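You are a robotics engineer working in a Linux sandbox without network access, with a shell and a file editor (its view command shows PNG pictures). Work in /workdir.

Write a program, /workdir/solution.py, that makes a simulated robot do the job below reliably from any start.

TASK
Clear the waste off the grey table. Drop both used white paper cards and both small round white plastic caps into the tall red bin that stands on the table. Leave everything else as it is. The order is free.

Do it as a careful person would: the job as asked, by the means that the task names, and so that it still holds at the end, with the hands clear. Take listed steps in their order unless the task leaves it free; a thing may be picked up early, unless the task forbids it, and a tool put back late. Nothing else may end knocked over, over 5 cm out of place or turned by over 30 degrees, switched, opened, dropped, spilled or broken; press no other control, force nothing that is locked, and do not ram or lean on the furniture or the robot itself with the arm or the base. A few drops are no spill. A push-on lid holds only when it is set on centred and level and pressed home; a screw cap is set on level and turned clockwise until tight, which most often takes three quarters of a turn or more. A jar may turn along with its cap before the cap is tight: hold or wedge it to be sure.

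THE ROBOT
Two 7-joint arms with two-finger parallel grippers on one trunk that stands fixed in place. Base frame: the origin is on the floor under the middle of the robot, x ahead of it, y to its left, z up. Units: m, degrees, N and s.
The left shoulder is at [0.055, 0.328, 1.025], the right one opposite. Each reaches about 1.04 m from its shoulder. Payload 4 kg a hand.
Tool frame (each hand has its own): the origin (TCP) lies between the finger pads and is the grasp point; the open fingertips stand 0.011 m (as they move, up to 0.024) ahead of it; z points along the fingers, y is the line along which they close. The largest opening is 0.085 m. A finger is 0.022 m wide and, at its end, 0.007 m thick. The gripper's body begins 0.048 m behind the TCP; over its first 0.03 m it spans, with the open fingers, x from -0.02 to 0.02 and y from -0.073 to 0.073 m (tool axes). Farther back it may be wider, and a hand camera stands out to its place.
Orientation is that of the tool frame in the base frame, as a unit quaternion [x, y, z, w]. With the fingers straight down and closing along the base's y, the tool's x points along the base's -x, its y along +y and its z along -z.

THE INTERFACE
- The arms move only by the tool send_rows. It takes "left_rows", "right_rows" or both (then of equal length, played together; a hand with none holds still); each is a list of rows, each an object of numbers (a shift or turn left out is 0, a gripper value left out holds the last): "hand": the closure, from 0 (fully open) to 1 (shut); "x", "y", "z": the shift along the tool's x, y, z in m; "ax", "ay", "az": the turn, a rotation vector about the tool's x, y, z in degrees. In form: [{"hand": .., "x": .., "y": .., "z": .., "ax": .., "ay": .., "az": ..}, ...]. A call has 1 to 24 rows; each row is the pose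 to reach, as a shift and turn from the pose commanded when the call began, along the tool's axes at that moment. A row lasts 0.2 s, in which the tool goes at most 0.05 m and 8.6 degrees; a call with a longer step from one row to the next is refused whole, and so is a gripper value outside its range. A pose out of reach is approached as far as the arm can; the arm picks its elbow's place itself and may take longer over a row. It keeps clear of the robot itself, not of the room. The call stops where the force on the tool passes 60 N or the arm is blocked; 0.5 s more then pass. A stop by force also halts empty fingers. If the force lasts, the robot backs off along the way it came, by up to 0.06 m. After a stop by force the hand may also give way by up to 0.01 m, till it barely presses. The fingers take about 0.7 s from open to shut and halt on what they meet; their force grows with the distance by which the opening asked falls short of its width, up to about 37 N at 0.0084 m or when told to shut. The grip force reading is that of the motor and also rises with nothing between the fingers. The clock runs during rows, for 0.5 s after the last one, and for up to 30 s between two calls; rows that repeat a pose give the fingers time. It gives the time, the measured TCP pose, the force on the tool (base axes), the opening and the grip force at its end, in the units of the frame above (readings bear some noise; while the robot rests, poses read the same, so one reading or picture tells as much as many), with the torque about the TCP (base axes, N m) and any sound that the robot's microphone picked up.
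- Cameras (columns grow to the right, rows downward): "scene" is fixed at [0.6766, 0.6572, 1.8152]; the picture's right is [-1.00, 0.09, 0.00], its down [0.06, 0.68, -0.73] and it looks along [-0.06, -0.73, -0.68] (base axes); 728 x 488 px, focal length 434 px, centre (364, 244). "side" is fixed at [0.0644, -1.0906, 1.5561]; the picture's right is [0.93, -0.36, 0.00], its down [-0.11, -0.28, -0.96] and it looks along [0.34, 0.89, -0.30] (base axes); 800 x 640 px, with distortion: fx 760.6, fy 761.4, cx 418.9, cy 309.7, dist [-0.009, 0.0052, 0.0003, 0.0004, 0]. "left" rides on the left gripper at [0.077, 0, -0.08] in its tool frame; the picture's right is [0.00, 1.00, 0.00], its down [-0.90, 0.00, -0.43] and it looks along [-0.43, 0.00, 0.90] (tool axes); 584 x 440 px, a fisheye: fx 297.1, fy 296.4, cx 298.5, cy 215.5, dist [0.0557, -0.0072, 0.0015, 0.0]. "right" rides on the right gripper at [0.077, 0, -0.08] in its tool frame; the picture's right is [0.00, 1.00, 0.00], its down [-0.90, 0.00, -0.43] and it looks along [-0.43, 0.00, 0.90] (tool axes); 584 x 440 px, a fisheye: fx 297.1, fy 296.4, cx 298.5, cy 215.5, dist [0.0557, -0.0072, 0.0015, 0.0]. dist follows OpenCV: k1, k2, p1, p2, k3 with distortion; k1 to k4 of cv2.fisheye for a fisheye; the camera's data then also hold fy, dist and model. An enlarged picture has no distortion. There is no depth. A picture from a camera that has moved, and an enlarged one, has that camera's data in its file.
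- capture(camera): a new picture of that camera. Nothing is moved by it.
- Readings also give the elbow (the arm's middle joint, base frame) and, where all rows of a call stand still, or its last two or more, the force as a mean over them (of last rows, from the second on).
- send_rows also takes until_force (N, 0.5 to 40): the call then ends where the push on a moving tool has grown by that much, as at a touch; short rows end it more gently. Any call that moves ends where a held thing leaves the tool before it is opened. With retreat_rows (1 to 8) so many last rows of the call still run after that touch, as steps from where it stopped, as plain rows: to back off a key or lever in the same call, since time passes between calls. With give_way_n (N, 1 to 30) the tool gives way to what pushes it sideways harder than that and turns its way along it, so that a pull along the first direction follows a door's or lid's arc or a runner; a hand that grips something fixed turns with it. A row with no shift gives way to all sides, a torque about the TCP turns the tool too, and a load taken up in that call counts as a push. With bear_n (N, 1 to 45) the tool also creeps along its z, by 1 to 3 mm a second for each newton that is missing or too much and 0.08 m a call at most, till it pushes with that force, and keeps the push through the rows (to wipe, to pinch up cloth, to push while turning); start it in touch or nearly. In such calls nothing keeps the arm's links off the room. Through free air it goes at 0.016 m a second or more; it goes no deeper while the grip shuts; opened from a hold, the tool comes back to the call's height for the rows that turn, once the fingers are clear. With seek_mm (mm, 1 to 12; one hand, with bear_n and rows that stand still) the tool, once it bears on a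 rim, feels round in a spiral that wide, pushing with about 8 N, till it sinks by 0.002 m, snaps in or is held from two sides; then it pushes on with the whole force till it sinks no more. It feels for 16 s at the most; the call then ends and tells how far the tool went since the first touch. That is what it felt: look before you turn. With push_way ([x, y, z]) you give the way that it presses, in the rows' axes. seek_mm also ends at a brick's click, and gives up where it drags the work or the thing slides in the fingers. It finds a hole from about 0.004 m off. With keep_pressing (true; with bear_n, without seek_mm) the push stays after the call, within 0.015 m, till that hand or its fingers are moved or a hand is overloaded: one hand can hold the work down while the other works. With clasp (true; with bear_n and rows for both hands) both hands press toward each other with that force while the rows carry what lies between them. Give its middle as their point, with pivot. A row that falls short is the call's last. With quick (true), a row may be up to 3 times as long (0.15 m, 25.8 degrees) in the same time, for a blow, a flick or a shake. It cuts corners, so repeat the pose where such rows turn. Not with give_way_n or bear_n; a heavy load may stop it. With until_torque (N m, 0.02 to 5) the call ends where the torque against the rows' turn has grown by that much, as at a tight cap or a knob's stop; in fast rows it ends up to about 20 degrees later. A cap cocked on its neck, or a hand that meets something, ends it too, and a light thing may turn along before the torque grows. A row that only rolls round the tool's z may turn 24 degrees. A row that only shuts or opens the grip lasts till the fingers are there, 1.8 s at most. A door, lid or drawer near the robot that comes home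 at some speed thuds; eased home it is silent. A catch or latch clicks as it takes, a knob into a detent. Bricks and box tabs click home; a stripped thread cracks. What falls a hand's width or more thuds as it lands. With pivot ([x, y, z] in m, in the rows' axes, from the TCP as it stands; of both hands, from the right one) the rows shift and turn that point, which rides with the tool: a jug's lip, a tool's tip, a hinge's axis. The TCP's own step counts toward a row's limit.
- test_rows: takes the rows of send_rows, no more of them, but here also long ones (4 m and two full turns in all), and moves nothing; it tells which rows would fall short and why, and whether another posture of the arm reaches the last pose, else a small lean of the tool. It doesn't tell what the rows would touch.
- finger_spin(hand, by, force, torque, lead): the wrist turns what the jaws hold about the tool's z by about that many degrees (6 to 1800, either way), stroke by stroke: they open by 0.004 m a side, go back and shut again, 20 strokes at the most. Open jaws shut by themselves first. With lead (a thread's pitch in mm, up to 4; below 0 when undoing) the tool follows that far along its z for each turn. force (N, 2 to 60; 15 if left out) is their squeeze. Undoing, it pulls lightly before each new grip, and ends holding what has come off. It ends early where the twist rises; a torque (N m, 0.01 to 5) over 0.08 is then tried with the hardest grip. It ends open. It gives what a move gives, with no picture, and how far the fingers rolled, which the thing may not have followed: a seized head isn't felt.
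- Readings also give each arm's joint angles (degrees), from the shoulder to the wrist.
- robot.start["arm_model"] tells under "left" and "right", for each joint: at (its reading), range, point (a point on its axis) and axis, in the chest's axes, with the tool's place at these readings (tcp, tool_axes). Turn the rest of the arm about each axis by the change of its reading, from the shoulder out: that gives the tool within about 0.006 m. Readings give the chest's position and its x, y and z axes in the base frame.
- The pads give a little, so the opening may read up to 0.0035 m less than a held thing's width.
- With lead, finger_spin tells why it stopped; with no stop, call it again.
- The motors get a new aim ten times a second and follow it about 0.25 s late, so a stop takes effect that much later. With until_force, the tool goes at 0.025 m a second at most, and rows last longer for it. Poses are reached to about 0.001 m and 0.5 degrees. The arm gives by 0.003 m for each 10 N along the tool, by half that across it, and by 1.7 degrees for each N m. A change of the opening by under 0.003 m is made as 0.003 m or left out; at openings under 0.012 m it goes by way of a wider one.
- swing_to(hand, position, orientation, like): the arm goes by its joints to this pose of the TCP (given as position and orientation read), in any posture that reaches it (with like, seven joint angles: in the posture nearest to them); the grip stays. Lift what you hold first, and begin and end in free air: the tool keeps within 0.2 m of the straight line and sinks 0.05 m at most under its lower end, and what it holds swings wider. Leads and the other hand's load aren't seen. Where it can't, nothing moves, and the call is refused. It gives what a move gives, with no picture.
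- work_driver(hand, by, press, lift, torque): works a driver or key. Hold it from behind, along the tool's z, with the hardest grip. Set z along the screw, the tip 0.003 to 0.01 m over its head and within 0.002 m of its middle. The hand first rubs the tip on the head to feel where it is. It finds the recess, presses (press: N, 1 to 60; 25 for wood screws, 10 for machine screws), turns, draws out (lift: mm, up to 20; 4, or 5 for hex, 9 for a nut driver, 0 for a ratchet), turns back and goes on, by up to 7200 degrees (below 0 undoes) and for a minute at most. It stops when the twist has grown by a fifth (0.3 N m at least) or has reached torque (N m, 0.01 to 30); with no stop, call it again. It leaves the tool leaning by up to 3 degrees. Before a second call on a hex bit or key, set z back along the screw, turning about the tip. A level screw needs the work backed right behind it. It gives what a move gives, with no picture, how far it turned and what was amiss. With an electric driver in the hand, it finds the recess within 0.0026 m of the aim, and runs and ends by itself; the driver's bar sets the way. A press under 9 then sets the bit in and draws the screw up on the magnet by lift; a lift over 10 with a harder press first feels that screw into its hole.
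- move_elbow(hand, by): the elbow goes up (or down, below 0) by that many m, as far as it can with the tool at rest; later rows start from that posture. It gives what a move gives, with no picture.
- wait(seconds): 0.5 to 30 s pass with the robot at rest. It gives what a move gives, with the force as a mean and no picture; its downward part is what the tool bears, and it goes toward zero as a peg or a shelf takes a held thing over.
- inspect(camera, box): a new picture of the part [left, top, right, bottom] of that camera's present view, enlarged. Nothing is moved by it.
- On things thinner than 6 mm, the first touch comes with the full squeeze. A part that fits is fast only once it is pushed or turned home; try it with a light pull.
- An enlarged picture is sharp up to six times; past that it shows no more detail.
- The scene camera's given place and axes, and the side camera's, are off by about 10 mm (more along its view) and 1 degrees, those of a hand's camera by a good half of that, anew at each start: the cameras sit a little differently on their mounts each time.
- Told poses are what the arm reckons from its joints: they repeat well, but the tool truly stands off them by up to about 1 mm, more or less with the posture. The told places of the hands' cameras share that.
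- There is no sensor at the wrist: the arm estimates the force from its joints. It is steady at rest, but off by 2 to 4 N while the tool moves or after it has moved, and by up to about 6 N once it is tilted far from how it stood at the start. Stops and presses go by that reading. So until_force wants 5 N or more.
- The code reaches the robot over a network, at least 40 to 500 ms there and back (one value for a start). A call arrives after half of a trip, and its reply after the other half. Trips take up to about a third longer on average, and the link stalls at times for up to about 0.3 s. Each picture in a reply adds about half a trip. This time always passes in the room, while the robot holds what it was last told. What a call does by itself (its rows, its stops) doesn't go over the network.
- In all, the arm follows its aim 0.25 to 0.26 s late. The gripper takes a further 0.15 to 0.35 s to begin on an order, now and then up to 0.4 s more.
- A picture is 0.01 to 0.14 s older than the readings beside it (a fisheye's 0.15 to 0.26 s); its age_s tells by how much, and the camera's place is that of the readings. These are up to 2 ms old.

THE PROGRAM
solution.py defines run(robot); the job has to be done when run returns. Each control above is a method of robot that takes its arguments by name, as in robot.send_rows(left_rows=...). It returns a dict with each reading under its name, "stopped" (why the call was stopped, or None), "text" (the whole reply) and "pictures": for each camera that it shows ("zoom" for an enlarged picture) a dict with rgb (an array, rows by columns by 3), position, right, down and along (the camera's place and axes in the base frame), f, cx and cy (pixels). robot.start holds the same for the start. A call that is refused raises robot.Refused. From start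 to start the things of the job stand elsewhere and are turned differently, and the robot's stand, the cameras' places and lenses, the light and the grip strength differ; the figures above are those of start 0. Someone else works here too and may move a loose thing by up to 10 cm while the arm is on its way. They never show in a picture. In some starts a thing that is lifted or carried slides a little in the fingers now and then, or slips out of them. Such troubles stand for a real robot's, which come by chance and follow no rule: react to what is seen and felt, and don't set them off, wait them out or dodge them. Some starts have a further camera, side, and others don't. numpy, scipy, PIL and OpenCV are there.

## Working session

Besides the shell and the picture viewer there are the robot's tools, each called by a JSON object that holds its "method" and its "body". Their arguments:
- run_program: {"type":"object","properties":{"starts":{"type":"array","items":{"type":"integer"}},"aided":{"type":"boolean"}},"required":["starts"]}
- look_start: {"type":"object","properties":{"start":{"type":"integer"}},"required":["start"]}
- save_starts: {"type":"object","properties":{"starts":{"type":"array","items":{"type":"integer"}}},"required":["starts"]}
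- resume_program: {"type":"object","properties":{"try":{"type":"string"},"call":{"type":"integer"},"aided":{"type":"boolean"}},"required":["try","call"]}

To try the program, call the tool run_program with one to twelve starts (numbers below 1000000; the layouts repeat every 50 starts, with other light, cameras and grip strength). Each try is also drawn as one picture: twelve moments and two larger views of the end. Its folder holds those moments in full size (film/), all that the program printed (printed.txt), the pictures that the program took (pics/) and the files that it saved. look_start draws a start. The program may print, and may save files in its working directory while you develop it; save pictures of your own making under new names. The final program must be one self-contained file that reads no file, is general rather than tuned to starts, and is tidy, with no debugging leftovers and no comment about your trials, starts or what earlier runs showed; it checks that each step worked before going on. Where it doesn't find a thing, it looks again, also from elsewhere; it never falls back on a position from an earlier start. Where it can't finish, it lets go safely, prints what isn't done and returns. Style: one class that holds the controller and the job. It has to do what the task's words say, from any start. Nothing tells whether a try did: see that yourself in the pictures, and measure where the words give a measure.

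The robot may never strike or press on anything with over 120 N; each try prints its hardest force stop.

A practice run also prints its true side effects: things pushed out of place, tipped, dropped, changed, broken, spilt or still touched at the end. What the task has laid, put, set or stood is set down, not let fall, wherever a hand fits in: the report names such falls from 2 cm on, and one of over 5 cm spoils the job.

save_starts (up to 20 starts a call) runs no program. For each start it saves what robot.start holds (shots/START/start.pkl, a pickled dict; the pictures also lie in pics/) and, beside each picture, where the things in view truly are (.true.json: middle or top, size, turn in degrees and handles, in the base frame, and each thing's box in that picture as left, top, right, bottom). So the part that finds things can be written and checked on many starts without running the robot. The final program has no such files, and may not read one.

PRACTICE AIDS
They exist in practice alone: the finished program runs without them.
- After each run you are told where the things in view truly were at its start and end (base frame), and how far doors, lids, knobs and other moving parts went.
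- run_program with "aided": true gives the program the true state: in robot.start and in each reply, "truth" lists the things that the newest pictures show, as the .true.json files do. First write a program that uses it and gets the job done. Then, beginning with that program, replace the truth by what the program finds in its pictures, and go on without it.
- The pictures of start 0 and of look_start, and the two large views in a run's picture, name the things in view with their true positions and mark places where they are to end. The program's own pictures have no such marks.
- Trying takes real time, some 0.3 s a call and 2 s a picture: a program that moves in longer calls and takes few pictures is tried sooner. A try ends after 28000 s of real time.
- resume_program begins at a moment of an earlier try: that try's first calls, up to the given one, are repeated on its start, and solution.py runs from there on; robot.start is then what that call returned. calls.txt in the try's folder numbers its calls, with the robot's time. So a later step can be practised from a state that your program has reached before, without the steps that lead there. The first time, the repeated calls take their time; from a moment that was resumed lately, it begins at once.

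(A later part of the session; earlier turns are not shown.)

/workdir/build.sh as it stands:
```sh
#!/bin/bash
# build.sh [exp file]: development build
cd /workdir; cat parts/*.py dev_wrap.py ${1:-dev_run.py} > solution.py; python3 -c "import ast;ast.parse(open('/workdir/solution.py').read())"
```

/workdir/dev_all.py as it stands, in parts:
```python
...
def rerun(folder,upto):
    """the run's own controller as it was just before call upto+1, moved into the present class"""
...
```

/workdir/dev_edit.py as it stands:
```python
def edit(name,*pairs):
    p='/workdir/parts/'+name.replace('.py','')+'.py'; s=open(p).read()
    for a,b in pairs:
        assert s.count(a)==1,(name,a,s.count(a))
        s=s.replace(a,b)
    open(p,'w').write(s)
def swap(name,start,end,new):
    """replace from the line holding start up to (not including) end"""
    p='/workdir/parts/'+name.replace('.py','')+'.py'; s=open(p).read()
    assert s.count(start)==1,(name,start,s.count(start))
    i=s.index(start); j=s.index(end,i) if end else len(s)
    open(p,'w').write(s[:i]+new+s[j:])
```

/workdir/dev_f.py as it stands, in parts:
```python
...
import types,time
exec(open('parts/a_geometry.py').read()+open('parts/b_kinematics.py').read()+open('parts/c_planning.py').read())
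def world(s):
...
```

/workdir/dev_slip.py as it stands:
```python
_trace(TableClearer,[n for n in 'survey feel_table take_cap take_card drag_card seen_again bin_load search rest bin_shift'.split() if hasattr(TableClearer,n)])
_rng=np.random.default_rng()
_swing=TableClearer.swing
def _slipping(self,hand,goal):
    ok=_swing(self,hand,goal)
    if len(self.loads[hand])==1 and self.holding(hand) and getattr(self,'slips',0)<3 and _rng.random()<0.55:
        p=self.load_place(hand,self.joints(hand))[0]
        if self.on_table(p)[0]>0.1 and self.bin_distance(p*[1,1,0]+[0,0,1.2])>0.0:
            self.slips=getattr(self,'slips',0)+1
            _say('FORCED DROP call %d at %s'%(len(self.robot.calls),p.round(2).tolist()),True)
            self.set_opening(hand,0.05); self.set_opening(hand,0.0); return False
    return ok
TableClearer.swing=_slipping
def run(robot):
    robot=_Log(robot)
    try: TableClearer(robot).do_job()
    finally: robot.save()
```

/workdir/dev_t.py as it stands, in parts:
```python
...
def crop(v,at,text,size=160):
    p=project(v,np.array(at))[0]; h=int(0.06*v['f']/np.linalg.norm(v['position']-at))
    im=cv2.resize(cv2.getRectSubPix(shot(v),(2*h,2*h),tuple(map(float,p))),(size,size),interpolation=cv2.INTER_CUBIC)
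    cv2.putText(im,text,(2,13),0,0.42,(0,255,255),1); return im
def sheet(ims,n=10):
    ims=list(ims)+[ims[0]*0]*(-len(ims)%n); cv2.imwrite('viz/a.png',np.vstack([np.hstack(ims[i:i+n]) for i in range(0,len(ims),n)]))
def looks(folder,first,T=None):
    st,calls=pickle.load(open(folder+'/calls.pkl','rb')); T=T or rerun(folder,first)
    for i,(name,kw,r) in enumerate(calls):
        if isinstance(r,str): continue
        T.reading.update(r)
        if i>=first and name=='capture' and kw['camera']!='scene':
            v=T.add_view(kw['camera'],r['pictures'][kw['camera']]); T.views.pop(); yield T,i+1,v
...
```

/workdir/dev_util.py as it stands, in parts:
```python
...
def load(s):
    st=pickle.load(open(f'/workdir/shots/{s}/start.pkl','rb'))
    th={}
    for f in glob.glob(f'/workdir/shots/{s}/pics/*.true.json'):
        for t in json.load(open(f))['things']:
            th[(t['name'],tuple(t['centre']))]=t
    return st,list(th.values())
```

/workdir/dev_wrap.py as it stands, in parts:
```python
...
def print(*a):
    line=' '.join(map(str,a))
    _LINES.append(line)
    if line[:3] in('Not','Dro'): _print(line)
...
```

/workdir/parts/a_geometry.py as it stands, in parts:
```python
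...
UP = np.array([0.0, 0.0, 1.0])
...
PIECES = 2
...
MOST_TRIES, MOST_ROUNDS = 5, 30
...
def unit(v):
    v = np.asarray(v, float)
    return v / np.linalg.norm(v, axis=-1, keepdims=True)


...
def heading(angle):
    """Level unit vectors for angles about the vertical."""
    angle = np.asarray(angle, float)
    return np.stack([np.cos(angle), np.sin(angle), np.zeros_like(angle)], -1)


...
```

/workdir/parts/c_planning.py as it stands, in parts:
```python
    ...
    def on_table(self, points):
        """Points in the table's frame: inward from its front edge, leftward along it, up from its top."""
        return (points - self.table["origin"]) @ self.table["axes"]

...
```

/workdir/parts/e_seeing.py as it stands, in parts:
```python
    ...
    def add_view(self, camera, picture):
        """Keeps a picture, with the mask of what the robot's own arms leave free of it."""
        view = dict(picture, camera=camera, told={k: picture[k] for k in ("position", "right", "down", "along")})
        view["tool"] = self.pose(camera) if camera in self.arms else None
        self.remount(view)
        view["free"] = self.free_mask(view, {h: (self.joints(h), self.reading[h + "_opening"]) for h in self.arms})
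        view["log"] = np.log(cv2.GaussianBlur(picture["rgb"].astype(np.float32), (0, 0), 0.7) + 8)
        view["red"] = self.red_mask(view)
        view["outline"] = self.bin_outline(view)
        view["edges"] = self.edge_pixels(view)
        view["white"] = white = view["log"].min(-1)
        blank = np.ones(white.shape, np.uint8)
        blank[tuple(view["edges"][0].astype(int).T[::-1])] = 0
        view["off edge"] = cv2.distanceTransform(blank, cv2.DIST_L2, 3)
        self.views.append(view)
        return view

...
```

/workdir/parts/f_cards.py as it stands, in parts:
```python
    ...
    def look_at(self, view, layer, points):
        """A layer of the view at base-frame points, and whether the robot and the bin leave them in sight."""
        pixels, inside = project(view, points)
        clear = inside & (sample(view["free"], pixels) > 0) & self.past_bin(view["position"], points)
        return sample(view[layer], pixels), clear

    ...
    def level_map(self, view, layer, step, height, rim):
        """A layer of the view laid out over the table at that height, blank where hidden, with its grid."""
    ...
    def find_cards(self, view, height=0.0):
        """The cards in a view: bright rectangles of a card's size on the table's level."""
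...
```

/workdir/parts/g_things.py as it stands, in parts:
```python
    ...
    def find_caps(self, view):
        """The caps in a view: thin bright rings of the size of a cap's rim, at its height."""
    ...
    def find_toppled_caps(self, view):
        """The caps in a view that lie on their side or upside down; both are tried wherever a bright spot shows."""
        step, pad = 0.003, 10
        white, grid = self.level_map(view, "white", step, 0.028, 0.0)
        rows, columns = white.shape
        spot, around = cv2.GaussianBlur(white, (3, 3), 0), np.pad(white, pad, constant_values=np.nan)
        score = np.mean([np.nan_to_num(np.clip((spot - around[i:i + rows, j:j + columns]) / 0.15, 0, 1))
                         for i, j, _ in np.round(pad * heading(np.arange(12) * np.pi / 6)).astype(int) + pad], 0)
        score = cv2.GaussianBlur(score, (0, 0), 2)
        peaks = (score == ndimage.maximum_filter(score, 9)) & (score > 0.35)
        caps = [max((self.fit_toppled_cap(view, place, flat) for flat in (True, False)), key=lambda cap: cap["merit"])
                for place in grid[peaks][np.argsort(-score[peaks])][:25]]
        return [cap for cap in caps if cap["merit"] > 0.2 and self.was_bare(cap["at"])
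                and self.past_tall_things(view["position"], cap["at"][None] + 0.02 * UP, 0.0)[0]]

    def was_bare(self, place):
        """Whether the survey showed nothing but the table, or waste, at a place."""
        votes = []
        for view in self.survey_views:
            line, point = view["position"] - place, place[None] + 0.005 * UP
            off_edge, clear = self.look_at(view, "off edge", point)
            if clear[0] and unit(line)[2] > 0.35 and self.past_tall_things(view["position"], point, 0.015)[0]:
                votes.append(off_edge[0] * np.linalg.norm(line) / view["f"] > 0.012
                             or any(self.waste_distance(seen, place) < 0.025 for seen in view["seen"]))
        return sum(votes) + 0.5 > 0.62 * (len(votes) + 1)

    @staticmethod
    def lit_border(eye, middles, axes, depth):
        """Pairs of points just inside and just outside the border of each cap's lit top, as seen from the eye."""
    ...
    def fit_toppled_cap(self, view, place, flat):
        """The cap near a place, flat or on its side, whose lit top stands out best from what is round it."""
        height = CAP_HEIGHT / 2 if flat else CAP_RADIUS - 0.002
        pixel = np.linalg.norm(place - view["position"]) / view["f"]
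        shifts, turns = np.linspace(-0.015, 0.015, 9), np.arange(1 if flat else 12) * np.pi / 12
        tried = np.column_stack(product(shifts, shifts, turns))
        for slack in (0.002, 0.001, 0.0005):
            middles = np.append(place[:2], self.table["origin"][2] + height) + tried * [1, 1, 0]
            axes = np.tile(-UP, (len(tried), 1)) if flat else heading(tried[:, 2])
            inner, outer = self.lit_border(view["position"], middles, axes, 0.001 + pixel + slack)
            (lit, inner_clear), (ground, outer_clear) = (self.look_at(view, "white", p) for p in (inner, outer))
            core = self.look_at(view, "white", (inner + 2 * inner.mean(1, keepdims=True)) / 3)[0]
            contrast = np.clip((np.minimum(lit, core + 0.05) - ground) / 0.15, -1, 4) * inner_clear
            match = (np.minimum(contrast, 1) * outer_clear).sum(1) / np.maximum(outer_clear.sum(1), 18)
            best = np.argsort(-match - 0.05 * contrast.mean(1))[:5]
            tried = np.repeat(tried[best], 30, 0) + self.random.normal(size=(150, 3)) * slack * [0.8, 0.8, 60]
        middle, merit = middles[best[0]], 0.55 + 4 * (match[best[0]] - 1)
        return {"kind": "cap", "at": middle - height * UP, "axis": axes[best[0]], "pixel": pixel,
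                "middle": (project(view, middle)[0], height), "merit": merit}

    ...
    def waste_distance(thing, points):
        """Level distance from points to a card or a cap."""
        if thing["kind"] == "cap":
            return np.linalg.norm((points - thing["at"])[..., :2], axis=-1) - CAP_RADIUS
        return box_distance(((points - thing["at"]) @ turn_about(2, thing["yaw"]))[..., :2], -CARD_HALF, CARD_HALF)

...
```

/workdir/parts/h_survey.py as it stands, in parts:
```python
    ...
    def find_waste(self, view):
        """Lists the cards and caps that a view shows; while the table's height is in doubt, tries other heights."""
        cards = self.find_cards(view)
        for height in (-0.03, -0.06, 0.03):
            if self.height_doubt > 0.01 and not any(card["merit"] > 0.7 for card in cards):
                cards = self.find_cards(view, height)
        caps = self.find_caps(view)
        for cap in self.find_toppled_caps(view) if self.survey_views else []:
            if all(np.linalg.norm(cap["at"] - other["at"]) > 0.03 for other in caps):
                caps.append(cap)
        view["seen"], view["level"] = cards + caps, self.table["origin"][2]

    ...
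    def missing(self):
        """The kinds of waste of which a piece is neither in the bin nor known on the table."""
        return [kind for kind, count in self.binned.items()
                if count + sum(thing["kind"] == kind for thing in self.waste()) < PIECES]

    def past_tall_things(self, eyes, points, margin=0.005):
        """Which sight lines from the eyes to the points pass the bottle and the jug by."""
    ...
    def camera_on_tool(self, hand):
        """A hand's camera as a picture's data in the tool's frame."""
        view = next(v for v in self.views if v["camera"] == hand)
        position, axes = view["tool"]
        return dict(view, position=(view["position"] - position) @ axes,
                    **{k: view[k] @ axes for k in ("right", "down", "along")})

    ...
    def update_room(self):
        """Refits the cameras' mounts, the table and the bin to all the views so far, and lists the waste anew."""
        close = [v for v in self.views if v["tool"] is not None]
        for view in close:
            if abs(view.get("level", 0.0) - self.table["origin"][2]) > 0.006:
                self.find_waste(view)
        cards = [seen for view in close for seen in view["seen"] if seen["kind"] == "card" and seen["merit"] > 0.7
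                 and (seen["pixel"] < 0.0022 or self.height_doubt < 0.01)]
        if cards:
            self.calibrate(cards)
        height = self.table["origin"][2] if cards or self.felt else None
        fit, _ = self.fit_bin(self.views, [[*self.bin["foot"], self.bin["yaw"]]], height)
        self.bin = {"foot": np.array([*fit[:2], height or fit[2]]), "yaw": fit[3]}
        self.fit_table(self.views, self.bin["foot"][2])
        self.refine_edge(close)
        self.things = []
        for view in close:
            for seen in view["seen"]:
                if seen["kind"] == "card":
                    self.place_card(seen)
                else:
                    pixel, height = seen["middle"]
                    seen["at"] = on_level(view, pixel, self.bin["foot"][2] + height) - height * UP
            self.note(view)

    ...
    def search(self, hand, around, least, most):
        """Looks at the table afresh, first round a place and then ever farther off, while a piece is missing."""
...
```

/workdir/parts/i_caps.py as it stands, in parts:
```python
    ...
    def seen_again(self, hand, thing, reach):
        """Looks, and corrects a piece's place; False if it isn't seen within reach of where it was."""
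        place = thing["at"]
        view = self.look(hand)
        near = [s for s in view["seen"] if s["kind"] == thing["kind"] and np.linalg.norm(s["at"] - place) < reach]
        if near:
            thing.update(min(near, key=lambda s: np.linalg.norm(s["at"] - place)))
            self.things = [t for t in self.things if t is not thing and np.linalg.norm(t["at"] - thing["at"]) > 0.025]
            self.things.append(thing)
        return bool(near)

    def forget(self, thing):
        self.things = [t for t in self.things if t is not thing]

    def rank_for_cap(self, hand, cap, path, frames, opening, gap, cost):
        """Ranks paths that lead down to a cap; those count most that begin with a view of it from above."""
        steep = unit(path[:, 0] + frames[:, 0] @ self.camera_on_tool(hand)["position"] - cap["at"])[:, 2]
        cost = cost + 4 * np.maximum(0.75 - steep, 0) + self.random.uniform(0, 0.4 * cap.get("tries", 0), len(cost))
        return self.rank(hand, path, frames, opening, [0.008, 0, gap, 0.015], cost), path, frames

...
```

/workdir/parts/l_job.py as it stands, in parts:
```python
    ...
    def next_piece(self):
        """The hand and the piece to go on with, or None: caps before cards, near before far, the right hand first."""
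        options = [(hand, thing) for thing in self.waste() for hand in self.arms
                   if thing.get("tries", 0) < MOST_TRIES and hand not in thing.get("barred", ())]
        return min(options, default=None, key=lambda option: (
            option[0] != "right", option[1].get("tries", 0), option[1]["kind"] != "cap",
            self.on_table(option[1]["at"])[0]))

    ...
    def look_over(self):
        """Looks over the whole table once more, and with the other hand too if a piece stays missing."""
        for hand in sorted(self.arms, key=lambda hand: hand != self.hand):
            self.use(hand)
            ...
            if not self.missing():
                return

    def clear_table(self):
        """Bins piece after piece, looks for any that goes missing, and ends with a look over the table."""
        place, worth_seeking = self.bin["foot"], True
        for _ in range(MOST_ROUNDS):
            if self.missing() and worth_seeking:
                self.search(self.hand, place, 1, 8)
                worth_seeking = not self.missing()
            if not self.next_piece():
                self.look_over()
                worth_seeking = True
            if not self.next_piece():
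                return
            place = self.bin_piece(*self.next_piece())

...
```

View /workdir/viz/a.png

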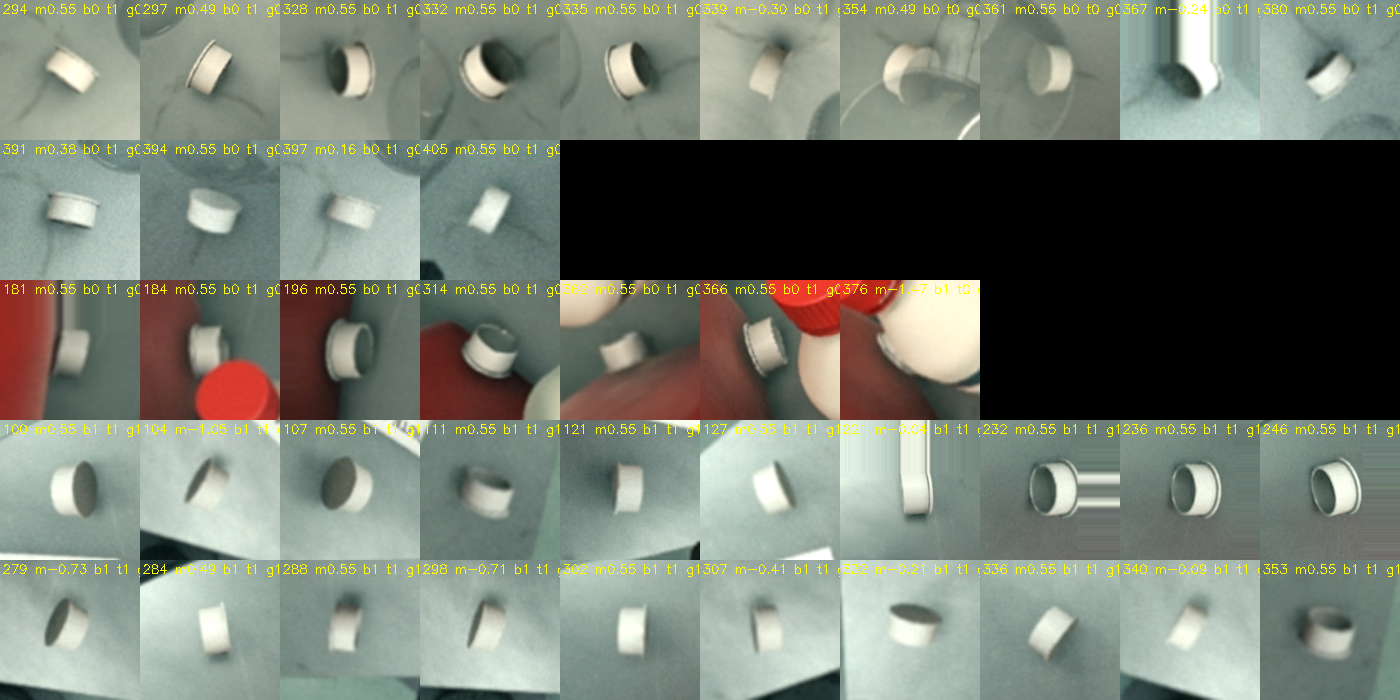

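```bash
cd /workdir && cat > dev_j.py <<'EOF'
from dev_t import *
import re
ims=[]
for folder,at in (('runs/036_start166',[0.463,-0.047,0.86]),('runs/036_start163',[0.479,-0.786,0.85]),('runs/036_start167',[0.624,-0.193,0.85])):
    tr=open(folder+'/trace.txt').read(); at=np.array(at)
    calls={int(c):ok for c,x,y,ok in re.findall(r'seen_again call=(\d+) .*?\[\[(.*?), (.*?)\]\] -> (\w+)',tr) if np.hypot(float(x)-at[0],float(y)-at[1])<0.02}
    n=int(re.search(r'feel_table call=(\d+)',tr).group(1))
    for T,i,v in looks(folder,n):
        if i in calls:
            s=max([T.fit_toppled_cap(v,at,fl) for fl in (True,False)],key=lambda c:c['merit'])
            ims.append(crop(v,at,'%d %s m%.2f'%(i,calls[i],s['merit']),200))
sheet(ims,7)
EOF
python dev_j.py
```

```text
(no output)
```

View /workdir/viz/a.png

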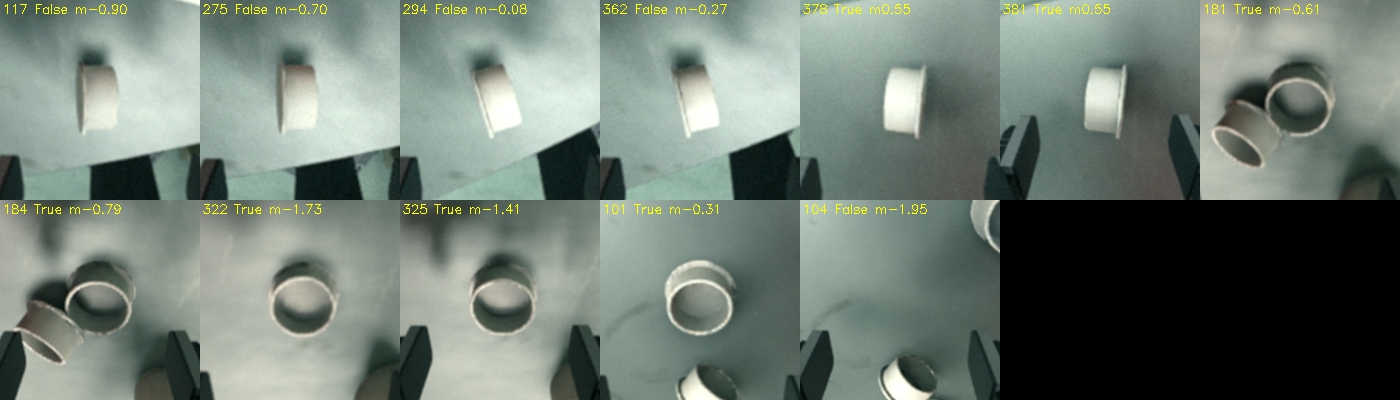

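```bash
cd /workdir && cat > dev_j.py <<'EOF'
from dev_t import *
import re
for folder,at,calls in (('runs/036_start166',[0.463,-0.047,0.86],(104,117,275,279,294,298,307,332,340,362,378)),('runs/036_start160',[0.61,-0.283,0.86],(294,339,391,397))):
    tr=open(folder+'/trace.txt').read(); at=np.array(at)
    n=int(re.search(r'feel_table call=(\d+)',tr).group(1))
    for T,i,v in looks(folder,n):
        if i in calls:
            top=T.look_at(v,'log',at+0.018*UP+0.003*heading(np.arange(8)))[0]; ring=T.look_at(v,'log',at-0.0*UP+0.036*heading(np.arange(24)*np.pi/12))[0]
            d=top.mean(0)-ring
            print(i,'white',np.percentile(top.min(1).mean()-ring.min(1),(10,50)).round(2),'R-G',np.percentile(d[:,0]-d[:,1],(10,50)).round(3),'R-B',np.percentile(d[:,0]-d[:,2],(10,50)).round(3),'noise',np.diff(ring[:,0]-ring[:,1]).std().round(3))
EOF
python dev_j.py
```

```text
104 white [0.03 0.15] R-G [0.041 0.045] R-B [0.051 0.072] noise 0.004
117 white [0.06 0.24] R-G [0.042 0.063] R-B [0.053 0.077] noise 0.011
275 white [0.06 0.25] R-G [0.048 0.07 ] R-B [0.07  0.092] noise 0.012
279 white [0.05 0.22] R-G [0.041 0.059] R-B [0.064 0.088] noise 0.009
294 white [0.16 0.4 ] R-G [0.057 0.092] R-B [0.084 0.113] noise 0.014
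298 white [0.06 0.21] R-G [0.045 0.057] R-B [0.063 0.079] noise 0.008
307 white [0.1  0.21] R-G [0.049 0.059] R-B [0.065 0.081] noise 0.007
332 white [0.12 0.24] R-G [0.042 0.054] R-B [0.06  0.077] noise 0.008
340 white [0.12 0.28] R-G [0.046 0.061] R-B [0.073 0.089] noise 0.007
362 white [0.16 0.36] R-G [0.054 0.084] R-B [0.078 0.105] noise 0.011
378 white [0.4  0.71] R-G [0.083 0.101] R-B [0.079 0.106] noise 0.019
294 white [0.28 0.38] R-G [0.087 0.104] R-B [0.1   0.116] noise 0.006
339 white [0.07 0.17] R-G [0.05  0.072] R-B [0.062 0.076] noise 0.008
391 white [0.19 0.36] R-G [0.061 0.095] R-B [0.08  0.109] noise 0.01
397 white [0.13 0.27] R-G [0.038 0.066] R-B [0.064 0.078] noise 0.011
```

```bash
cd /workdir && python - <<'EOF'
from dev_edit import *
edit('e_seeing',('''        blank = np.ones(white.shape, np.uint8)
''','''        warmth = view["log"][..., 0] - view["log"][..., 2]
        view["cream"] = white + 2.5 * np.clip(warmth - np.median(warmth), -0.12, 0.12)
        blank = np.ones(white.shape, np.uint8)
'''))
edit('g_things',('white, grid = self.level_map(view, "white", step, 0.028, 0.0)','white, grid = self.level_map(view, "cream", step, 0.028, 0.0)'),
('(self.look_at(view, "white", p) for p in (inner, outer))','(self.look_at(view, "cream", p) for p in (inner, outer))'),
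('core = self.look_at(view, "white", (inner','core = self.look_at(view, "cream", (inner'))
EOF
cat > dev_j.py <<'EOF'
from dev_t import *
import re,os
def bare(T,views,at):
    pts=at+0.008*UP+np.vstack([r*heading(np.arange(12)*np.pi/6+r*50) for r in (0.005,0.011,0.017)]); out=[]
    for v in views:
        w,clear=T.look_at(v,'white',pts); clear&=T.past_tall_things(v['position'],pts,0.01)
        d=np.linalg.norm(at-v['position'])
        if clear.mean()>0.6 and (v['position'][2]-at[2])/d>0.35:
            ws=any(T.waste_distance(s,at)<0.025 for s in v['seen'] if s['merit']>0.35); w=w[clear]
            out.append((w.max()-w.min(),np.ptp(np.percentile(w,(10,90))),ws,d))
    return out
def job(folder):
    tr=open(folder+'/trace.txt').read(); n=int(re.search(r'feel_table call=(\d+)',tr).group(1))
    T=rerun(folder,n); sv=[v for v in T.views if v['tool'] is not None]; rows=[]; T.was_bare=lambda p:True; seen=[]
    for T,i,v in looks(folder,n,T):
        up=T.find_caps(v); cards=T.find_cards(v); seen.append((i,{k:v[k] for k in ('position',)}))
        for s in T.find_toppled_caps(v):
            mid=s['at']+s['middle'][1]*UP
            rows.append(dict(f=folder,i=i,at=s['at'],merit=s['merit'],flat=bool(s['axis'][2]),pixel=s['pixel'],on=T.on_table(s['at'])-[0,T.table['ends'][0],0],
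              up=min([np.linalg.norm(u['at']-s['at']) for u in up]+[9]),card=min([T.waste_distance(u,s['at']) for u in cards]+[9]),
              fix=cKDTree(T.fixed_points).query(mid)[0],bare=bare(T,sv,s['at']),im=crop(v,mid,'',110)))
    pickle.dump(rows,open('feat/top_%s.pkl'%os.path.basename(folder),'wb'))
for f in sys.argv[1:]: job(f)
EOF
time (ls -d runs/036* runs/033_start12[789] runs/034_start161 runs/035_start1{27,28,59,55} | xargs -P 2 -n 1 python dev_j.py)
```

```text
real	6m29.336s
user	12m2.532s
sys	0m6.436s
```

```bash
cd /workdir && cat > dev_q.py <<'EOF'
from dev_t import *
R=sum([pickle.load(open(f,'rb')) for f in sorted(glob.glob('feat/top_*.pkl'))],[])
R=[r for r in R if r['up']>0.03 and -0.01<r['on'][0]<0.58 and r['on'][1]>0]
C=[]
for r in R:
    c=next((c for c in C if c[0]['f']==r['f'] and np.linalg.norm(c[0]['at']-r['at'])<0.025),None)
    C.append([r]) if c is None else c.append(r)
def feat(r):
    b=np.array(r['bare'],float).reshape(-1,4); return len(b),(np.median(b[:,1]*(1-b[:,2])) if len(b) else 0)
C.sort(key=lambda c:np.median([feat(r)[1] for r in c]))
C=[c for c in C if sum(r['merit'] for r in c)>0.6]
print(len(R),len(C)); ims=[]
for c in C[:84]:
    r=max(c,key=lambda r:r['merit']-r['pixel']*50); im=r['im'].copy(); n,f=np.median([feat(r) for r in c],0)
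    cv2.putText(im,'%s %d x%d'%(r['f'][-3:],r['i'],len(c)),(1,11),0,0.38,(0,255,255),1); cv2.putText(im,'%d/%.2f m%.2f'%(n,f,np.mean([r['merit'] for r in c])),(1,105),0,0.38,(0,255,255),1); ims.append(im)
sheet(ims,12)
EOF
python dev_q.py
```

```text
540 74
```

View /workdir/viz/a.png

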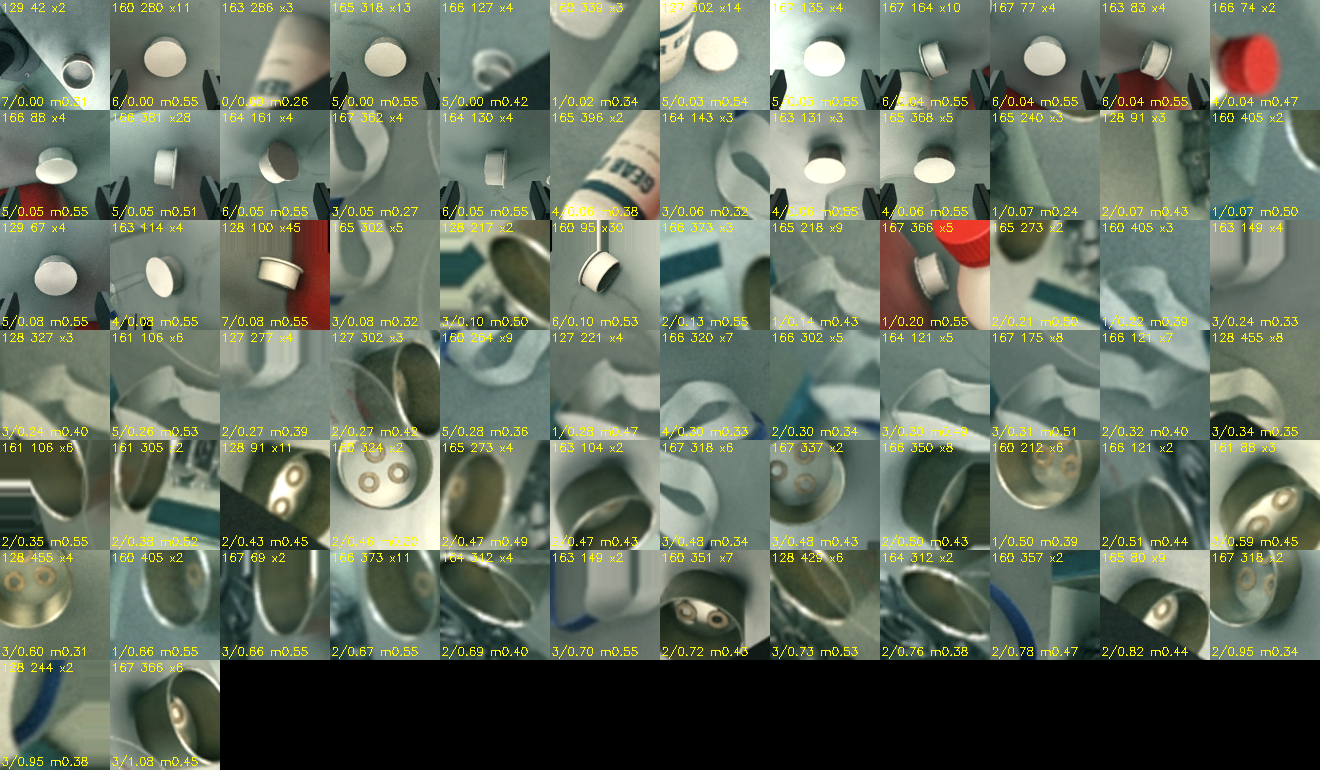

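```bash
cd /workdir && python - <<'EOF'
from dev_edit import *
swap('g_things','    def was_bare(self, place):','    @staticmethod\n    def lit_border','''    def was_bare(self, place):
        """Whether the survey showed nothing but the table, or waste, at a place."""
        disc = place + 0.008 * UP + np.linspace(0.004, 0.018, 36)[:, None] * heading(2.4 * np.arange(36))
        spreads = []
        for view in self.survey_views:
            white, clear = self.look_at(view, "white", disc)
            clear &= self.past_tall_things(view["position"], disc, 0.01)
            if clear.mean() > 0.6 and unit(view["position"] - place)[2] > 0.35:
                waste = any(self.waste_distance(seen, place) < 0.025 for seen in view["seen"] if seen["merit"] > 0.35)
                spreads.append(0.0 if waste else np.ptp(np.percentile(white[clear], (10, 90))))
        return not spreads or np.median(spreads) < 0.22

''')
edit('g_things',('if cap["merit"] > 0.2 and self.was_bare','if cap["merit"] > 0.35 and self.was_bare'))
edit('h_survey',('''        for cap in self.find_toppled_caps(view) if self.survey_views else []:
            if all(np.linalg.norm(cap["at"] - other["at"]) > 0.03 for other in caps):
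                caps.append(cap)
''','''        upright = sum(thing["kind"] == "cap" and thing["axis"][2] > 0.5 for thing in self.waste())
        if self.survey_views and self.binned["cap"] + upright < PIECES:
            for cap in self.find_toppled_caps(view):
                if all(np.linalg.norm(cap["at"] - other["at"]) > 0.03 for other in caps):
                    caps.append(cap)
'''),('''        """The kinds of waste of which a piece is neither in the bin nor known on the table."""
        return [kind for kind, count in self.binned.items()
                if count + sum(thing["kind"] == kind for thing in self.waste()) < PIECES]
''','''        """How many pieces are neither in the bin nor known on the table."""
        return sum(max(PIECES - count - sum(thing["kind"] == kind for thing in self.waste()), 0)
                   for kind, count in self.binned.items())
'''))
edit('i_caps',('''            self.things.append(thing)
        return bool(near)
''','''            self.things.append(thing)
        else:
            self.blind_spots.append(view["position"])
        return bool(near)
'''),('''        """Ranks paths that lead down to a cap; those count most that begin with a view of it from above."""
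        steep = unit(path[:, 0] + frames[:, 0] @ self.camera_on_tool(hand)["position"] - cap["at"])[:, 2]
        cost = cost + 4 * np.maximum(0.75 - steep, 0) + self.random.uniform(0, 0.4 * cap.get("tries", 0), len(cost))
''','''        """Ranks paths that lead down to a cap; best is one that looks from above, and not from where a look failed."""
        eyes = path[:, 0] + frames[:, 0] @ self.camera_on_tool(hand)["position"]
        cost = cost + 4 * np.maximum(0.75 - unit(eyes - cap["at"])[:, 2], 0)
        cost += self.random.uniform(0, 0.4 * cap.get("tries", 0), len(cost))
        for spot in self.blind_spots:
            cost += np.maximum(1 - np.linalg.norm(eyes - spot, axis=1) / 0.15, 0)
'''))
edit('b_kinematics',("        self.things = []\n","        self.things, self.blind_spots = [], []\n"))
edit('l_job',('''        place, worth_seeking = self.bin["foot"], True
        for _ in range(MOST_ROUNDS):
            if self.missing() and worth_seeking:
                self.search(self.hand, place, 1, 8)
                worth_seeking = not self.missing()
            if not self.next_piece():
                self.look_over()
                worth_seeking = True
            if not self.next_piece():
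                return
''','''        place, sought_in_vain = self.bin["foot"], 0
        for _ in range(MOST_ROUNDS):
            if self.missing() > sought_in_vain:
                self.search(self.hand, place, 1, 8)
            if not self.next_piece():
                self.look_over()
            if not self.next_piece():
                return
            sought_in_vain = self.missing()
'''))
EOF
grep -n "missing()" parts/*.py | cut -c1-140; awk 'length>120{print FILENAME":"FNR}' parts/*.py; ./build.sh dev_slip.py; rm feat/top_*; sed -i 's/<3 and _rng/<2 and _rng/' dev_slip.py; ./build.sh dev_slip.py
```

```text
parts/h_survey.py:218:            if count >= 5 and not self.missing() and self.map_obstacles():
parts/h_survey.py:228:            if count >= least and not self.missing():
parts/l_job.py:45:            if not self.missing():
parts/l_job.py:52:            if self.missing() > sought_in_vain:
parts/l_job.py:58:            sought_in_vain = self.missing()
```

{"method": "run_program", "body": {"starts": [168,169,170,171,172,173]}}

```text
start 168: the program ran to its end; ended at 670 s after 317 calls; force stops 0; side effects: blanking cap on the floor; picture: runs/037_start168/film.png
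truly, at the start (base frame, m): blanking cap middle [0.477, -0.254, 0.85], turned 22.0 degrees; scrap bin middle [0.855, -0.003, 1.05], turned -176.0 degrees; blanking cap middle [0.662, -0.298, 0.85], turned -153.0 degrees; route card middle [0.56, 0.125, 0.841], turned 105.0 degrees; route card middle [0.569, -0.105, 0.841], turned -34.0 degrees; measuring jug middle [0.6, -0.43, 0.912], turned 20.0 degrees; rubber stamp middle [0.639, 0.27, 0.879], turned -90.0 degrees; bottle cap middle [0.77, -0.3, 1.023], turned -90.0 degrees
truly, at the end (base frame, m): blanking cap middle [0.176, -0.383, 0.01], turned -63.0 degrees; scrap bin middle [0.855, -0.003, 1.05], turned -176.0 degrees; blanking cap middle [0.792, 0.023, 0.854], turned 40.0 degrees; route card middle [0.864, -0.069, 0.845], turned 165.0 degrees; route card middle [0.833, -0.044, 0.848], turned 52.0 degrees
bin_shift call=7 t=19 cpu=0.3  -> None 
bin_shift call=23 t=54 cpu=0.4  -> None 
FORCED DROP call 52 at [0.61, -0.26, 1.13]
  [53 send_rows] t=114 p=[0.603, -0.268, 1.148] F=[1.4, -0.2, 0.4] op=0.0495 thud 
bin_load call=54 t=116 cpu=1.5  -> False 
search call=62 t=135 cpu=5.4  -> None [('card', [0.561, 0.124], 2.0), ('card', [0.57, -0.106], 2.0), ('cap', [0.662, -0.299], 2.0), ('cap', [0.66, -0.245], 1.1)]
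FORCED DROP call 76 at [0.6, -0.26, 1.08]
  [77 send_rows] t=163 p=[0.598, -0.258, 1.093] F=[-1.0, -0.4, 0.7] op=0.0499 thud, thud 
bin_load call=78 t=164 cpu=1.7  -> False 
search call=111 t=239 cpu=16.5  -> None [('card', [0.561, 0.124], 2.0), ('card', [0.57, -0.105], 2.0), ('cap', [0.662, -0.298], 2.0), ('cap', [0.773, -0.771], 0.4)]
search call=264 t=532 cpu=20.6  -> None [('cap', [0.732, -0.291], 0.6)]
search call=315 t=659 cpu=19.8  -> None [('cap', [0.732, -0.291], 0.6), ('cap', [0.678, -0.541], 0.4), ('cap', [0.808, -0.663], 0.4)]
Not done: 1 cap(s) could not be found on the table.
Dropped into the bin: 2 cards and 1 caps.

start 169: the program ran to its end; ended at 606 s after 313 calls; force stops 0; side effects: none; picture: runs/037_start169/film.png
truly, at the start (base frame, m): blanking cap middle [0.566, -0.144, 0.85], turned 2.0 degrees; scrap bin middle [0.636, 0.05, 1.05], turned -180.0 degrees; blanking cap middle [0.422, -0.159, 0.85], turned 132.0 degrees; route card middle [0.436, 0.15, 0.841], turned -90.0 degrees; route card middle [0.436, -0.01, 0.841], turned -86.0 degrees; rubber stamp middle [0.466, 0.32, 0.879], turned -90.0 degrees; measuring jug middle [0.55, -0.38, 0.912], turned 20.0 degrees; bottle cap middle [0.72, -0.25, 1.023], turned -90.0 degrees; ink pad middle [0.616, 0.3, 0.848], turned -180.0 degrees; gear oil bottle middle [0.72, -0.25, 0.934], turned -90.0 degrees; scrap tin middle [0.55, -0.62, 0.865], turned 180.0 degrees
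truly, at the end (base frame, m): blanking cap middle [0.62, -0.048, 0.854], turned -130.0 degrees; scrap bin middle [0.636, 0.05, 1.05], turned 180.0 degrees; blanking cap middle [0.705, 0.101, 0.854], turned 111.0 degrees; route card middle [0.682, 0.063, 0.86], turned 50.0 degrees; route card middle [0.691, 0.028, 0.845], turned 14.0 degrees
take_cap call=80 t=154 cpu=3.2 [[0.566, -0.145]] -> False 
FORCED DROP call 96 at [0.62, -0.24, 1.12]
  [97 send_rows] t=182 p=[0.608, -0.244, 1.13] F=[-1.5, -1.6, -1.7] op=0.0499 thud 
bin_load call=98 t=184 cpu=4.5  -> False 
search call=106 t=204 cpu=5.4  -> None [('card', [0.436, -0.01], 2.0), ('card', [0.436, 0.15], 2.0), ('card', [0.711, -0.291], 0.1), ('cap', [0.638, -0.2], 1.1)]
FORCED DROP call 122 at [0.58, -0.22, 1.14]
  [123 send_rows] t=238 p=[0.571, -0.222, 1.15] F=[-1.6, -0.9, -0.7] op=0.0499 thud 
bin_load call=124 t=240 cpu=4.1  -> False 
search call=157 t=315 cpu=16.9  -> None [('card', [0.436, -0.01], 2.0), ('card', [0.436, 0.15], 2.0), ('card', [0.711, -0.291], 0.1)]
search call=269 t=522 cpu=9.8  -> None [('card', [0.711, -0.291], 0.1), ('cap', [0.417, -0.322], 1.1)]
search call=310 t=594 cpu=7.0  -> None [('card', [0.711, -0.291], 0.1)]
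Dropped into the bin: 2 cards and 2 caps.

start 170: the program ran to its end; ended at 816 s after 372 calls; force stops 0; side effects: blanking cap is still touched; blanking cap was dropped, not set down; picture: runs/037_start170/film.png
truly, at the start (base frame, m): blanking cap middle [0.447, -0.711, 0.85], turned 113.0 degrees; scrap bin middle [0.689, -0.631, 1.05], turned 135.0 degrees; blanking cap middle [0.322, -0.597, 0.85], turned 38.0 degrees; route card middle [0.567, -0.38, 0.841], turned -155.0 degrees; route card middle [0.436, -0.336, 0.841], turned -144.0 degrees; measuring jug middle [0.156, -0.764, 0.912], turned -25.0 degrees; bottle cap middle [0.368, -0.792, 1.023], turned -135.0 degrees; gear oil bottle middle [0.368, -0.792, 0.934], turned -135.0 degrees; rusty washer middle [0.005, -0.928, 0.845], turned 135.0 degrees; scrap tin middle [-0.014, -0.933, 0.865], turned 135.0 degrees; rusty washer middle [-0.028, -0.919, 0.845], turned 135.0 degrees
truly, at the end (base frame, m): blanking cap middle [0.693, -0.652, 0.854], turned -9.0 degrees; scrap bin middle [0.689, -0.631, 1.05], turned 135.0 degrees; blanking cap middle [0.143, -0.074, 0.067], turned -103.0 degrees; route card middle [0.771, -0.637, 0.848], turned 59.0 degrees; route card middle [0.749, -0.632, 0.846], turned 124.0 degrees; measuring jug middle [0.156, -0.764, 0.912], turned -25.0 degrees; bottle cap middle [0.368, -0.792, 1.023], turned -135.0 degrees; gear oil bottle middle [0.368, -0.792, 0.934], turned -135.0 degrees; rusty washer middle [0.005, -0.928, 0.845], turned 135.0 degrees; scrap tin middle [-0.014, -0.933, 0.865], turned 135.0 degrees; rusty washer middle [-0.028, -0.919, 0.845], turned 135.0 degrees
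FORCED DROP call 54 at [0.39, -0.54, 1.16]
bin_load call=56 t=130 cpu=4.8  -> False 
search call=60 t=139 cpu=3.3  -> None [('card', [0.436, -0.335], 2.0), ('cap', [0.445, -0.709], 2.0), ('card', [0.567, -0.38], 2.0), ('cap', [0.397, -0.541], 1.0)]
FORCED DROP call 74 at [0.46, -0.48, 1.15]
bin_load call=76 t=168 cpu=5.0  -> False 
search call=111 t=254 cpu=17.1  -> None [('card', [0.436, -0.335], 2.0), ('cap', [0.445, -0.709], 2.0), ('card', [0.566, -0.38], 2.0)]
take_card call=206 t=426 cpu=5.3 [[0.479, -0.285]] -> False 
search call=238 t=505 cpu=17.2  -> None [('card', [0.458, -0.356], 2.0)]
search call=326 t=696 cpu=22.5  -> None []
search call=369 t=801 cpu=17.5  -> None [('card', [0.328, -1.091], 0.1), ('cap', [0.195, -0.73], 0.4), ('cap', [0.128, -1.096], 0.5), ('card', [0.375, -0.842], 0.0), ('cap', [0.112, -1.052], 0.4), ('c
Not done: 1 cap(s) could not be found on the table.
Dropped into the bin: 2 cards and 1 caps.

start 171: the program ran to its end; ended at 829 s after 348 calls; force stops 0; side effects: none; picture: runs/037_start171/film.png
truly, at the start (base frame, m): blanking cap middle [0.276, -0.883, 0.85], turned -57.0 degrees; scrap bin middle [0.6, -0.655, 1.05], turned -136.0 degrees; blanking cap middle [0.236, -0.716, 0.85], turned 28.0 degrees; route card middle [0.494, -0.326, 0.841], turned 104.0 degrees; route card middle [0.27, -0.574, 0.841], turned 9.0 degrees; bottle cap middle [0.332, -0.827, 1.023], turned -135.0 degrees; measuring jug middle [0.12, -0.799, 0.912], turned -25.0 degrees; gear oil bottle middle [0.332, -0.827, 0.934], turned -135.0 degrees
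truly, at the end (base frame, m): blanking cap middle [0.688, -0.843, 0.858], turned 13.0 degrees; scrap bin middle [0.6, -0.655, 1.05], turned -136.0 degrees; blanking cap middle [0.547, -0.631, 0.854], turned -72.0 degrees; route card middle [0.604, -0.578, 0.845], turned 113.0 degrees; route card middle [0.528, -0.665, 0.858], turned -6.0 degrees; bottle cap middle [0.332, -0.827, 1.023], turned -135.0 degrees; measuring jug middle [0.12, -0.799, 0.912], turned -25.0 degrees; gear oil bottle middle [0.332, -0.827, 0.934], turned -135.0 degrees
FORCED DROP call 55 at [0.25, -0.71, 1.02]
bin_load call=57 t=144 cpu=4.8  -> False 
search call=65 t=165 cpu=5.1  -> None [('card', [0.27, -0.574], 2.0), ('cap', [0.276, -0.881], 2.0), ('card', [0.494, -0.325], 2.0), ('cap', [0.241, -0.709], 1.1), ('cap', [0.173, -0.849], 0.4)]
FORCED DROP call 80 at [0.26, -0.75, 1.13]
  [81 send_rows] t=201 p=[0.258, -0.744, 1.141] F=[1.4, 1.2, 0.0] op=0.0496 thud 
bin_load call=82 t=203 cpu=4.7  -> False 
search call=86 t=213 cpu=3.7  -> None [('card', [0.27, -0.574], 2.0), ('cap', [0.276, -0.881], 2.0), ('card', [0.494, -0.324], 2.0), ('cap', [0.228, -0.873], 1.0)]
  [131 swing_to] t=289 p=[0.436, -0.905, 1.271] F=[0.2, 0.8, 1.0] op=0.0112 thud stopped (right hand): the held thing left the tool; the commanded pose is now the measured
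bin_load call=132 t=293 cpu=7.1  -> False 
search call=164 t=380 cpu=17.8  -> None [('card', [0.27, -0.573], 2.0), ('card', [0.494, -0.325], 2.0)]
search call=298 t=692 cpu=22.0  -> None []
search call=343 t=810 cpu=17.3  -> None [('card', [0.358, -1.108], 0.1), ('cap', [-0.041, -1.117], 0.6), ('cap', [-0.135, -1.028], 0.6), ('card', [0.371, -1.038], 0.1), ('cap', [0.11, -1.11], 0.5)]
Not done: 1 cap(s) could not be found on the table.
Dropped into the bin: 2 cards and 1 caps.

start 172: the program ran to its end; ended at 735 s after 356 calls; force stops 0; side effects: none; picture: runs/037_start172/film.png
truly, at the start (base frame, m): blanking cap middle [0.213, -0.579, 0.85], turned -66.0 degrees; scrap bin middle [0.547, -0.571, 1.05], turned 50.0 degrees; blanking cap middle [0.31, -0.659, 0.85], turned 16.0 degrees; route card middle [0.473, -0.305, 0.841], turned -161.0 degrees; route card middle [0.295, -0.496, 0.841], turned 64.0 degrees; measuring jug middle [0.156, -0.764, 0.912], turned -25.0 degrees; bottle cap middle [0.368, -0.792, 1.023], turned -135.0 degrees; gear oil bottle middle [0.368, -0.792, 0.934], turned -135.0 degrees; rusty washer middle [0.005, -0.928, 0.845], turned 135.0 degrees; scrap tin middle [-0.014, -0.933, 0.865], turned 135.0 degrees; rusty washer middle [-0.028, -0.919, 0.845], turned 135.0 degrees
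truly, at the end (base frame, m): blanking cap middle [0.544, -0.492, 0.854], turned -96.0 degrees; scrap bin middle [0.547, -0.571, 1.05], turned 50.0 degrees; blanking cap middle [0.596, -0.654, 0.854], turned -143.0 degrees; route card middle [0.621, -0.58, 0.845], turned -40.0 degrees; route card middle [0.538, -0.613, 0.847], turned -121.0 degrees; measuring jug middle [0.156, -0.764, 0.912], turned -25.0 degrees; bottle cap middle [0.368, -0.792, 1.023], turned -135.0 degrees; gear oil bottle middle [0.368, -0.792, 0.934], turned -135.0 degrees; scrap tin middle [-0.014, -0.933, 0.865], turned 135.0 degrees; rusty washer middle [-0.028, -0.919, 0.845], turned 135.0 degrees
FORCED DROP call 62 at [0.34, -0.61, 1.37]
bin_load call=64 t=129 cpu=4.5  -> False 
search call=72 t=148 cpu=5.4  -> None [('card', [0.296, -0.496], 2.0), ('card', [0.474, -0.305], 2.0), ('cap', [0.31, -0.659], 2.0), ('cap', [0.23, -0.627], 1.1)]
take_cap call=77 t=160 cpu=2.7 [[0.23, -0.627]] -> False 
search call=86 t=181 cpu=5.7  -> None [('card', [0.296, -0.496], 2.0), ('card', [0.474, -0.305], 2.0), ('cap', [0.31, -0.66], 2.0), ('cap', [0.231, -0.628], 1.2), ('cap', [0.232, -1.108], 0.5)]
  [99 send_rows] t=215 p=[0.298, -0.652, 0.952] F=[1.1, -1.2, -1.1] op=0.0000  stopped in row 5 (right hand): the held thing left the tool; the commanded pose is now the
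bin_load call=100 t=216 cpu=2.0  -> False 
search call=104 t=224 cpu=4.1  -> None [('card', [0.296, -0.496], 2.0), ('card', [0.474, -0.305], 2.0), ('cap', [0.233, -0.628], 2.0), ('cap', [0.303, -0.656], 1.0)]
FORCED DROP call 116 at [0.29, -0.68, 1.02]
  [117 send_rows] t=252 p=[0.281, -0.674, 1.036] F=[0.3, 0.7, -0.8] op=0.0496 thud 
bin_load call=118 t=253 cpu=3.9  -> False 
search call=154 t=352 cpu=18.3  -> None [('card', [0.297, -0.496], 2.0), ('card', [0.474, -0.305], 2.0), ('cap', [0.232, -0.627], 1.5), ('cap', [0.253, -0.659], 0.4)]
take_cap call=248 t=521 cpu=2.2 [[0.252, -0.659]] -> False 
search call=252 t=526 cpu=5.6  -> None [('cap', [0.231, -0.627], 2.0), ('card', [0.402, -0.842], 0.0), ('cap', [0.252, -0.66], 1.0)]
search call=285 t=581 cpu=6.0  -> None [('card', [0.402, -0.842], 0.0), ('cap', [0.252, -0.659], 0.9)]
  [301 swing_to] t=621 p=[0.26, -0.69, 1.108] F=[-0.2, 0.7, -0.9] op=0.0000 thud stopped (right hand): the held thing left the tool; the commanded pose is now the measured
bin_load call=301 t=621 cpu=4.1  -> False 
search call=309 t=637 cpu=7.3  -> None [('card', [0.402, -0.842], 0.0), ('cap', [0.313, -0.819], 1.1)]
search call=355 t=727 cpu=7.9  -> None [('card', [0.402, -0.842], 0.0)]
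Dropped into the bin: 2 cards and 2 caps.

start 173: the program ran to its end; ended at 457 s after 259 calls; force stops 0; side effects: none; picture: runs/037_start173/film.png
truly, at the start (base frame, m): blanking cap middle [0.595, -0.081, 0.85], turned 115.0 degrees; scrap bin middle [0.85, 0.069, 1.05], turned 81.0 degrees; blanking cap middle [0.785, -0.191, 0.85], turned 7.0 degrees; route card middle [0.53, 0.221, 0.841], turned -136.0 degrees; route card middle [0.567, 0.054, 0.841], turned 69.0 degrees; measuring jug middle [0.6, -0.43, 0.912], turned 20.0 degrees; rubber stamp middle [0.6, 0.368, 0.879], turned -90.0 degrees; bottle cap middle [0.77, -0.3, 1.023], turned -90.0 degrees
truly, at the end (base frame, m): blanking cap middle [0.919, 0.115, 0.854], turned 16.0 degrees; scrap bin middle [0.85, 0.069, 1.05], turned 81.0 degrees; blanking cap middle [0.8, 0.178, 0.854], turned -21.0 degrees; route card middle [0.795, 0.098, 0.846], turned 164.0 degrees; route card middle [0.898, 0.008, 0.845], turned 164.0 degrees
FORCED DROP call 51 at [0.62, -0.14, 0.97]
  [52 send_rows] t=104 p=[0.617, -0.134, 0.987] F=[-0.7, -0.4, 0.4] op=0.0497 thud 
bin_load call=53 t=106 cpu=1.1  -> False 
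search call=57 t=112 cpu=2.9  -> None [('card', [0.566, 0.053], 2.0), ('card', [0.531, 0.221], 2.0), ('cap', [0.783, -0.192], 2.0), ('cap', [0.624, -0.136], 1.0)]
FORCED DROP call 71 at [0.62, -0.15, 1.16]
bin_load call=73 t=140 cpu=1.3  -> False 
search call=83 t=160 cpu=5.6  -> None [('card', [0.566, 0.053], 2.0), ('card', [0.531, 0.221], 2.0), ('cap', [0.785, -0.192], 2.0), ('cap', [0.737, -0.242], 1.1)]
  [106 swing_to] REFUSED it found no way there; nothing moved
take_card call=151 t=252 cpu=0.8 [[0.531, 0.221]] -> None 
take_card call=193 t=336 cpu=1.0 [[0.53, 0.22]] -> None 
  [229 swing_to] REFUSED it found no way there; nothing moved
search call=258 t=451 cpu=5.2  -> None []
Dropped into the bin: 2 cards and 2 caps.
```

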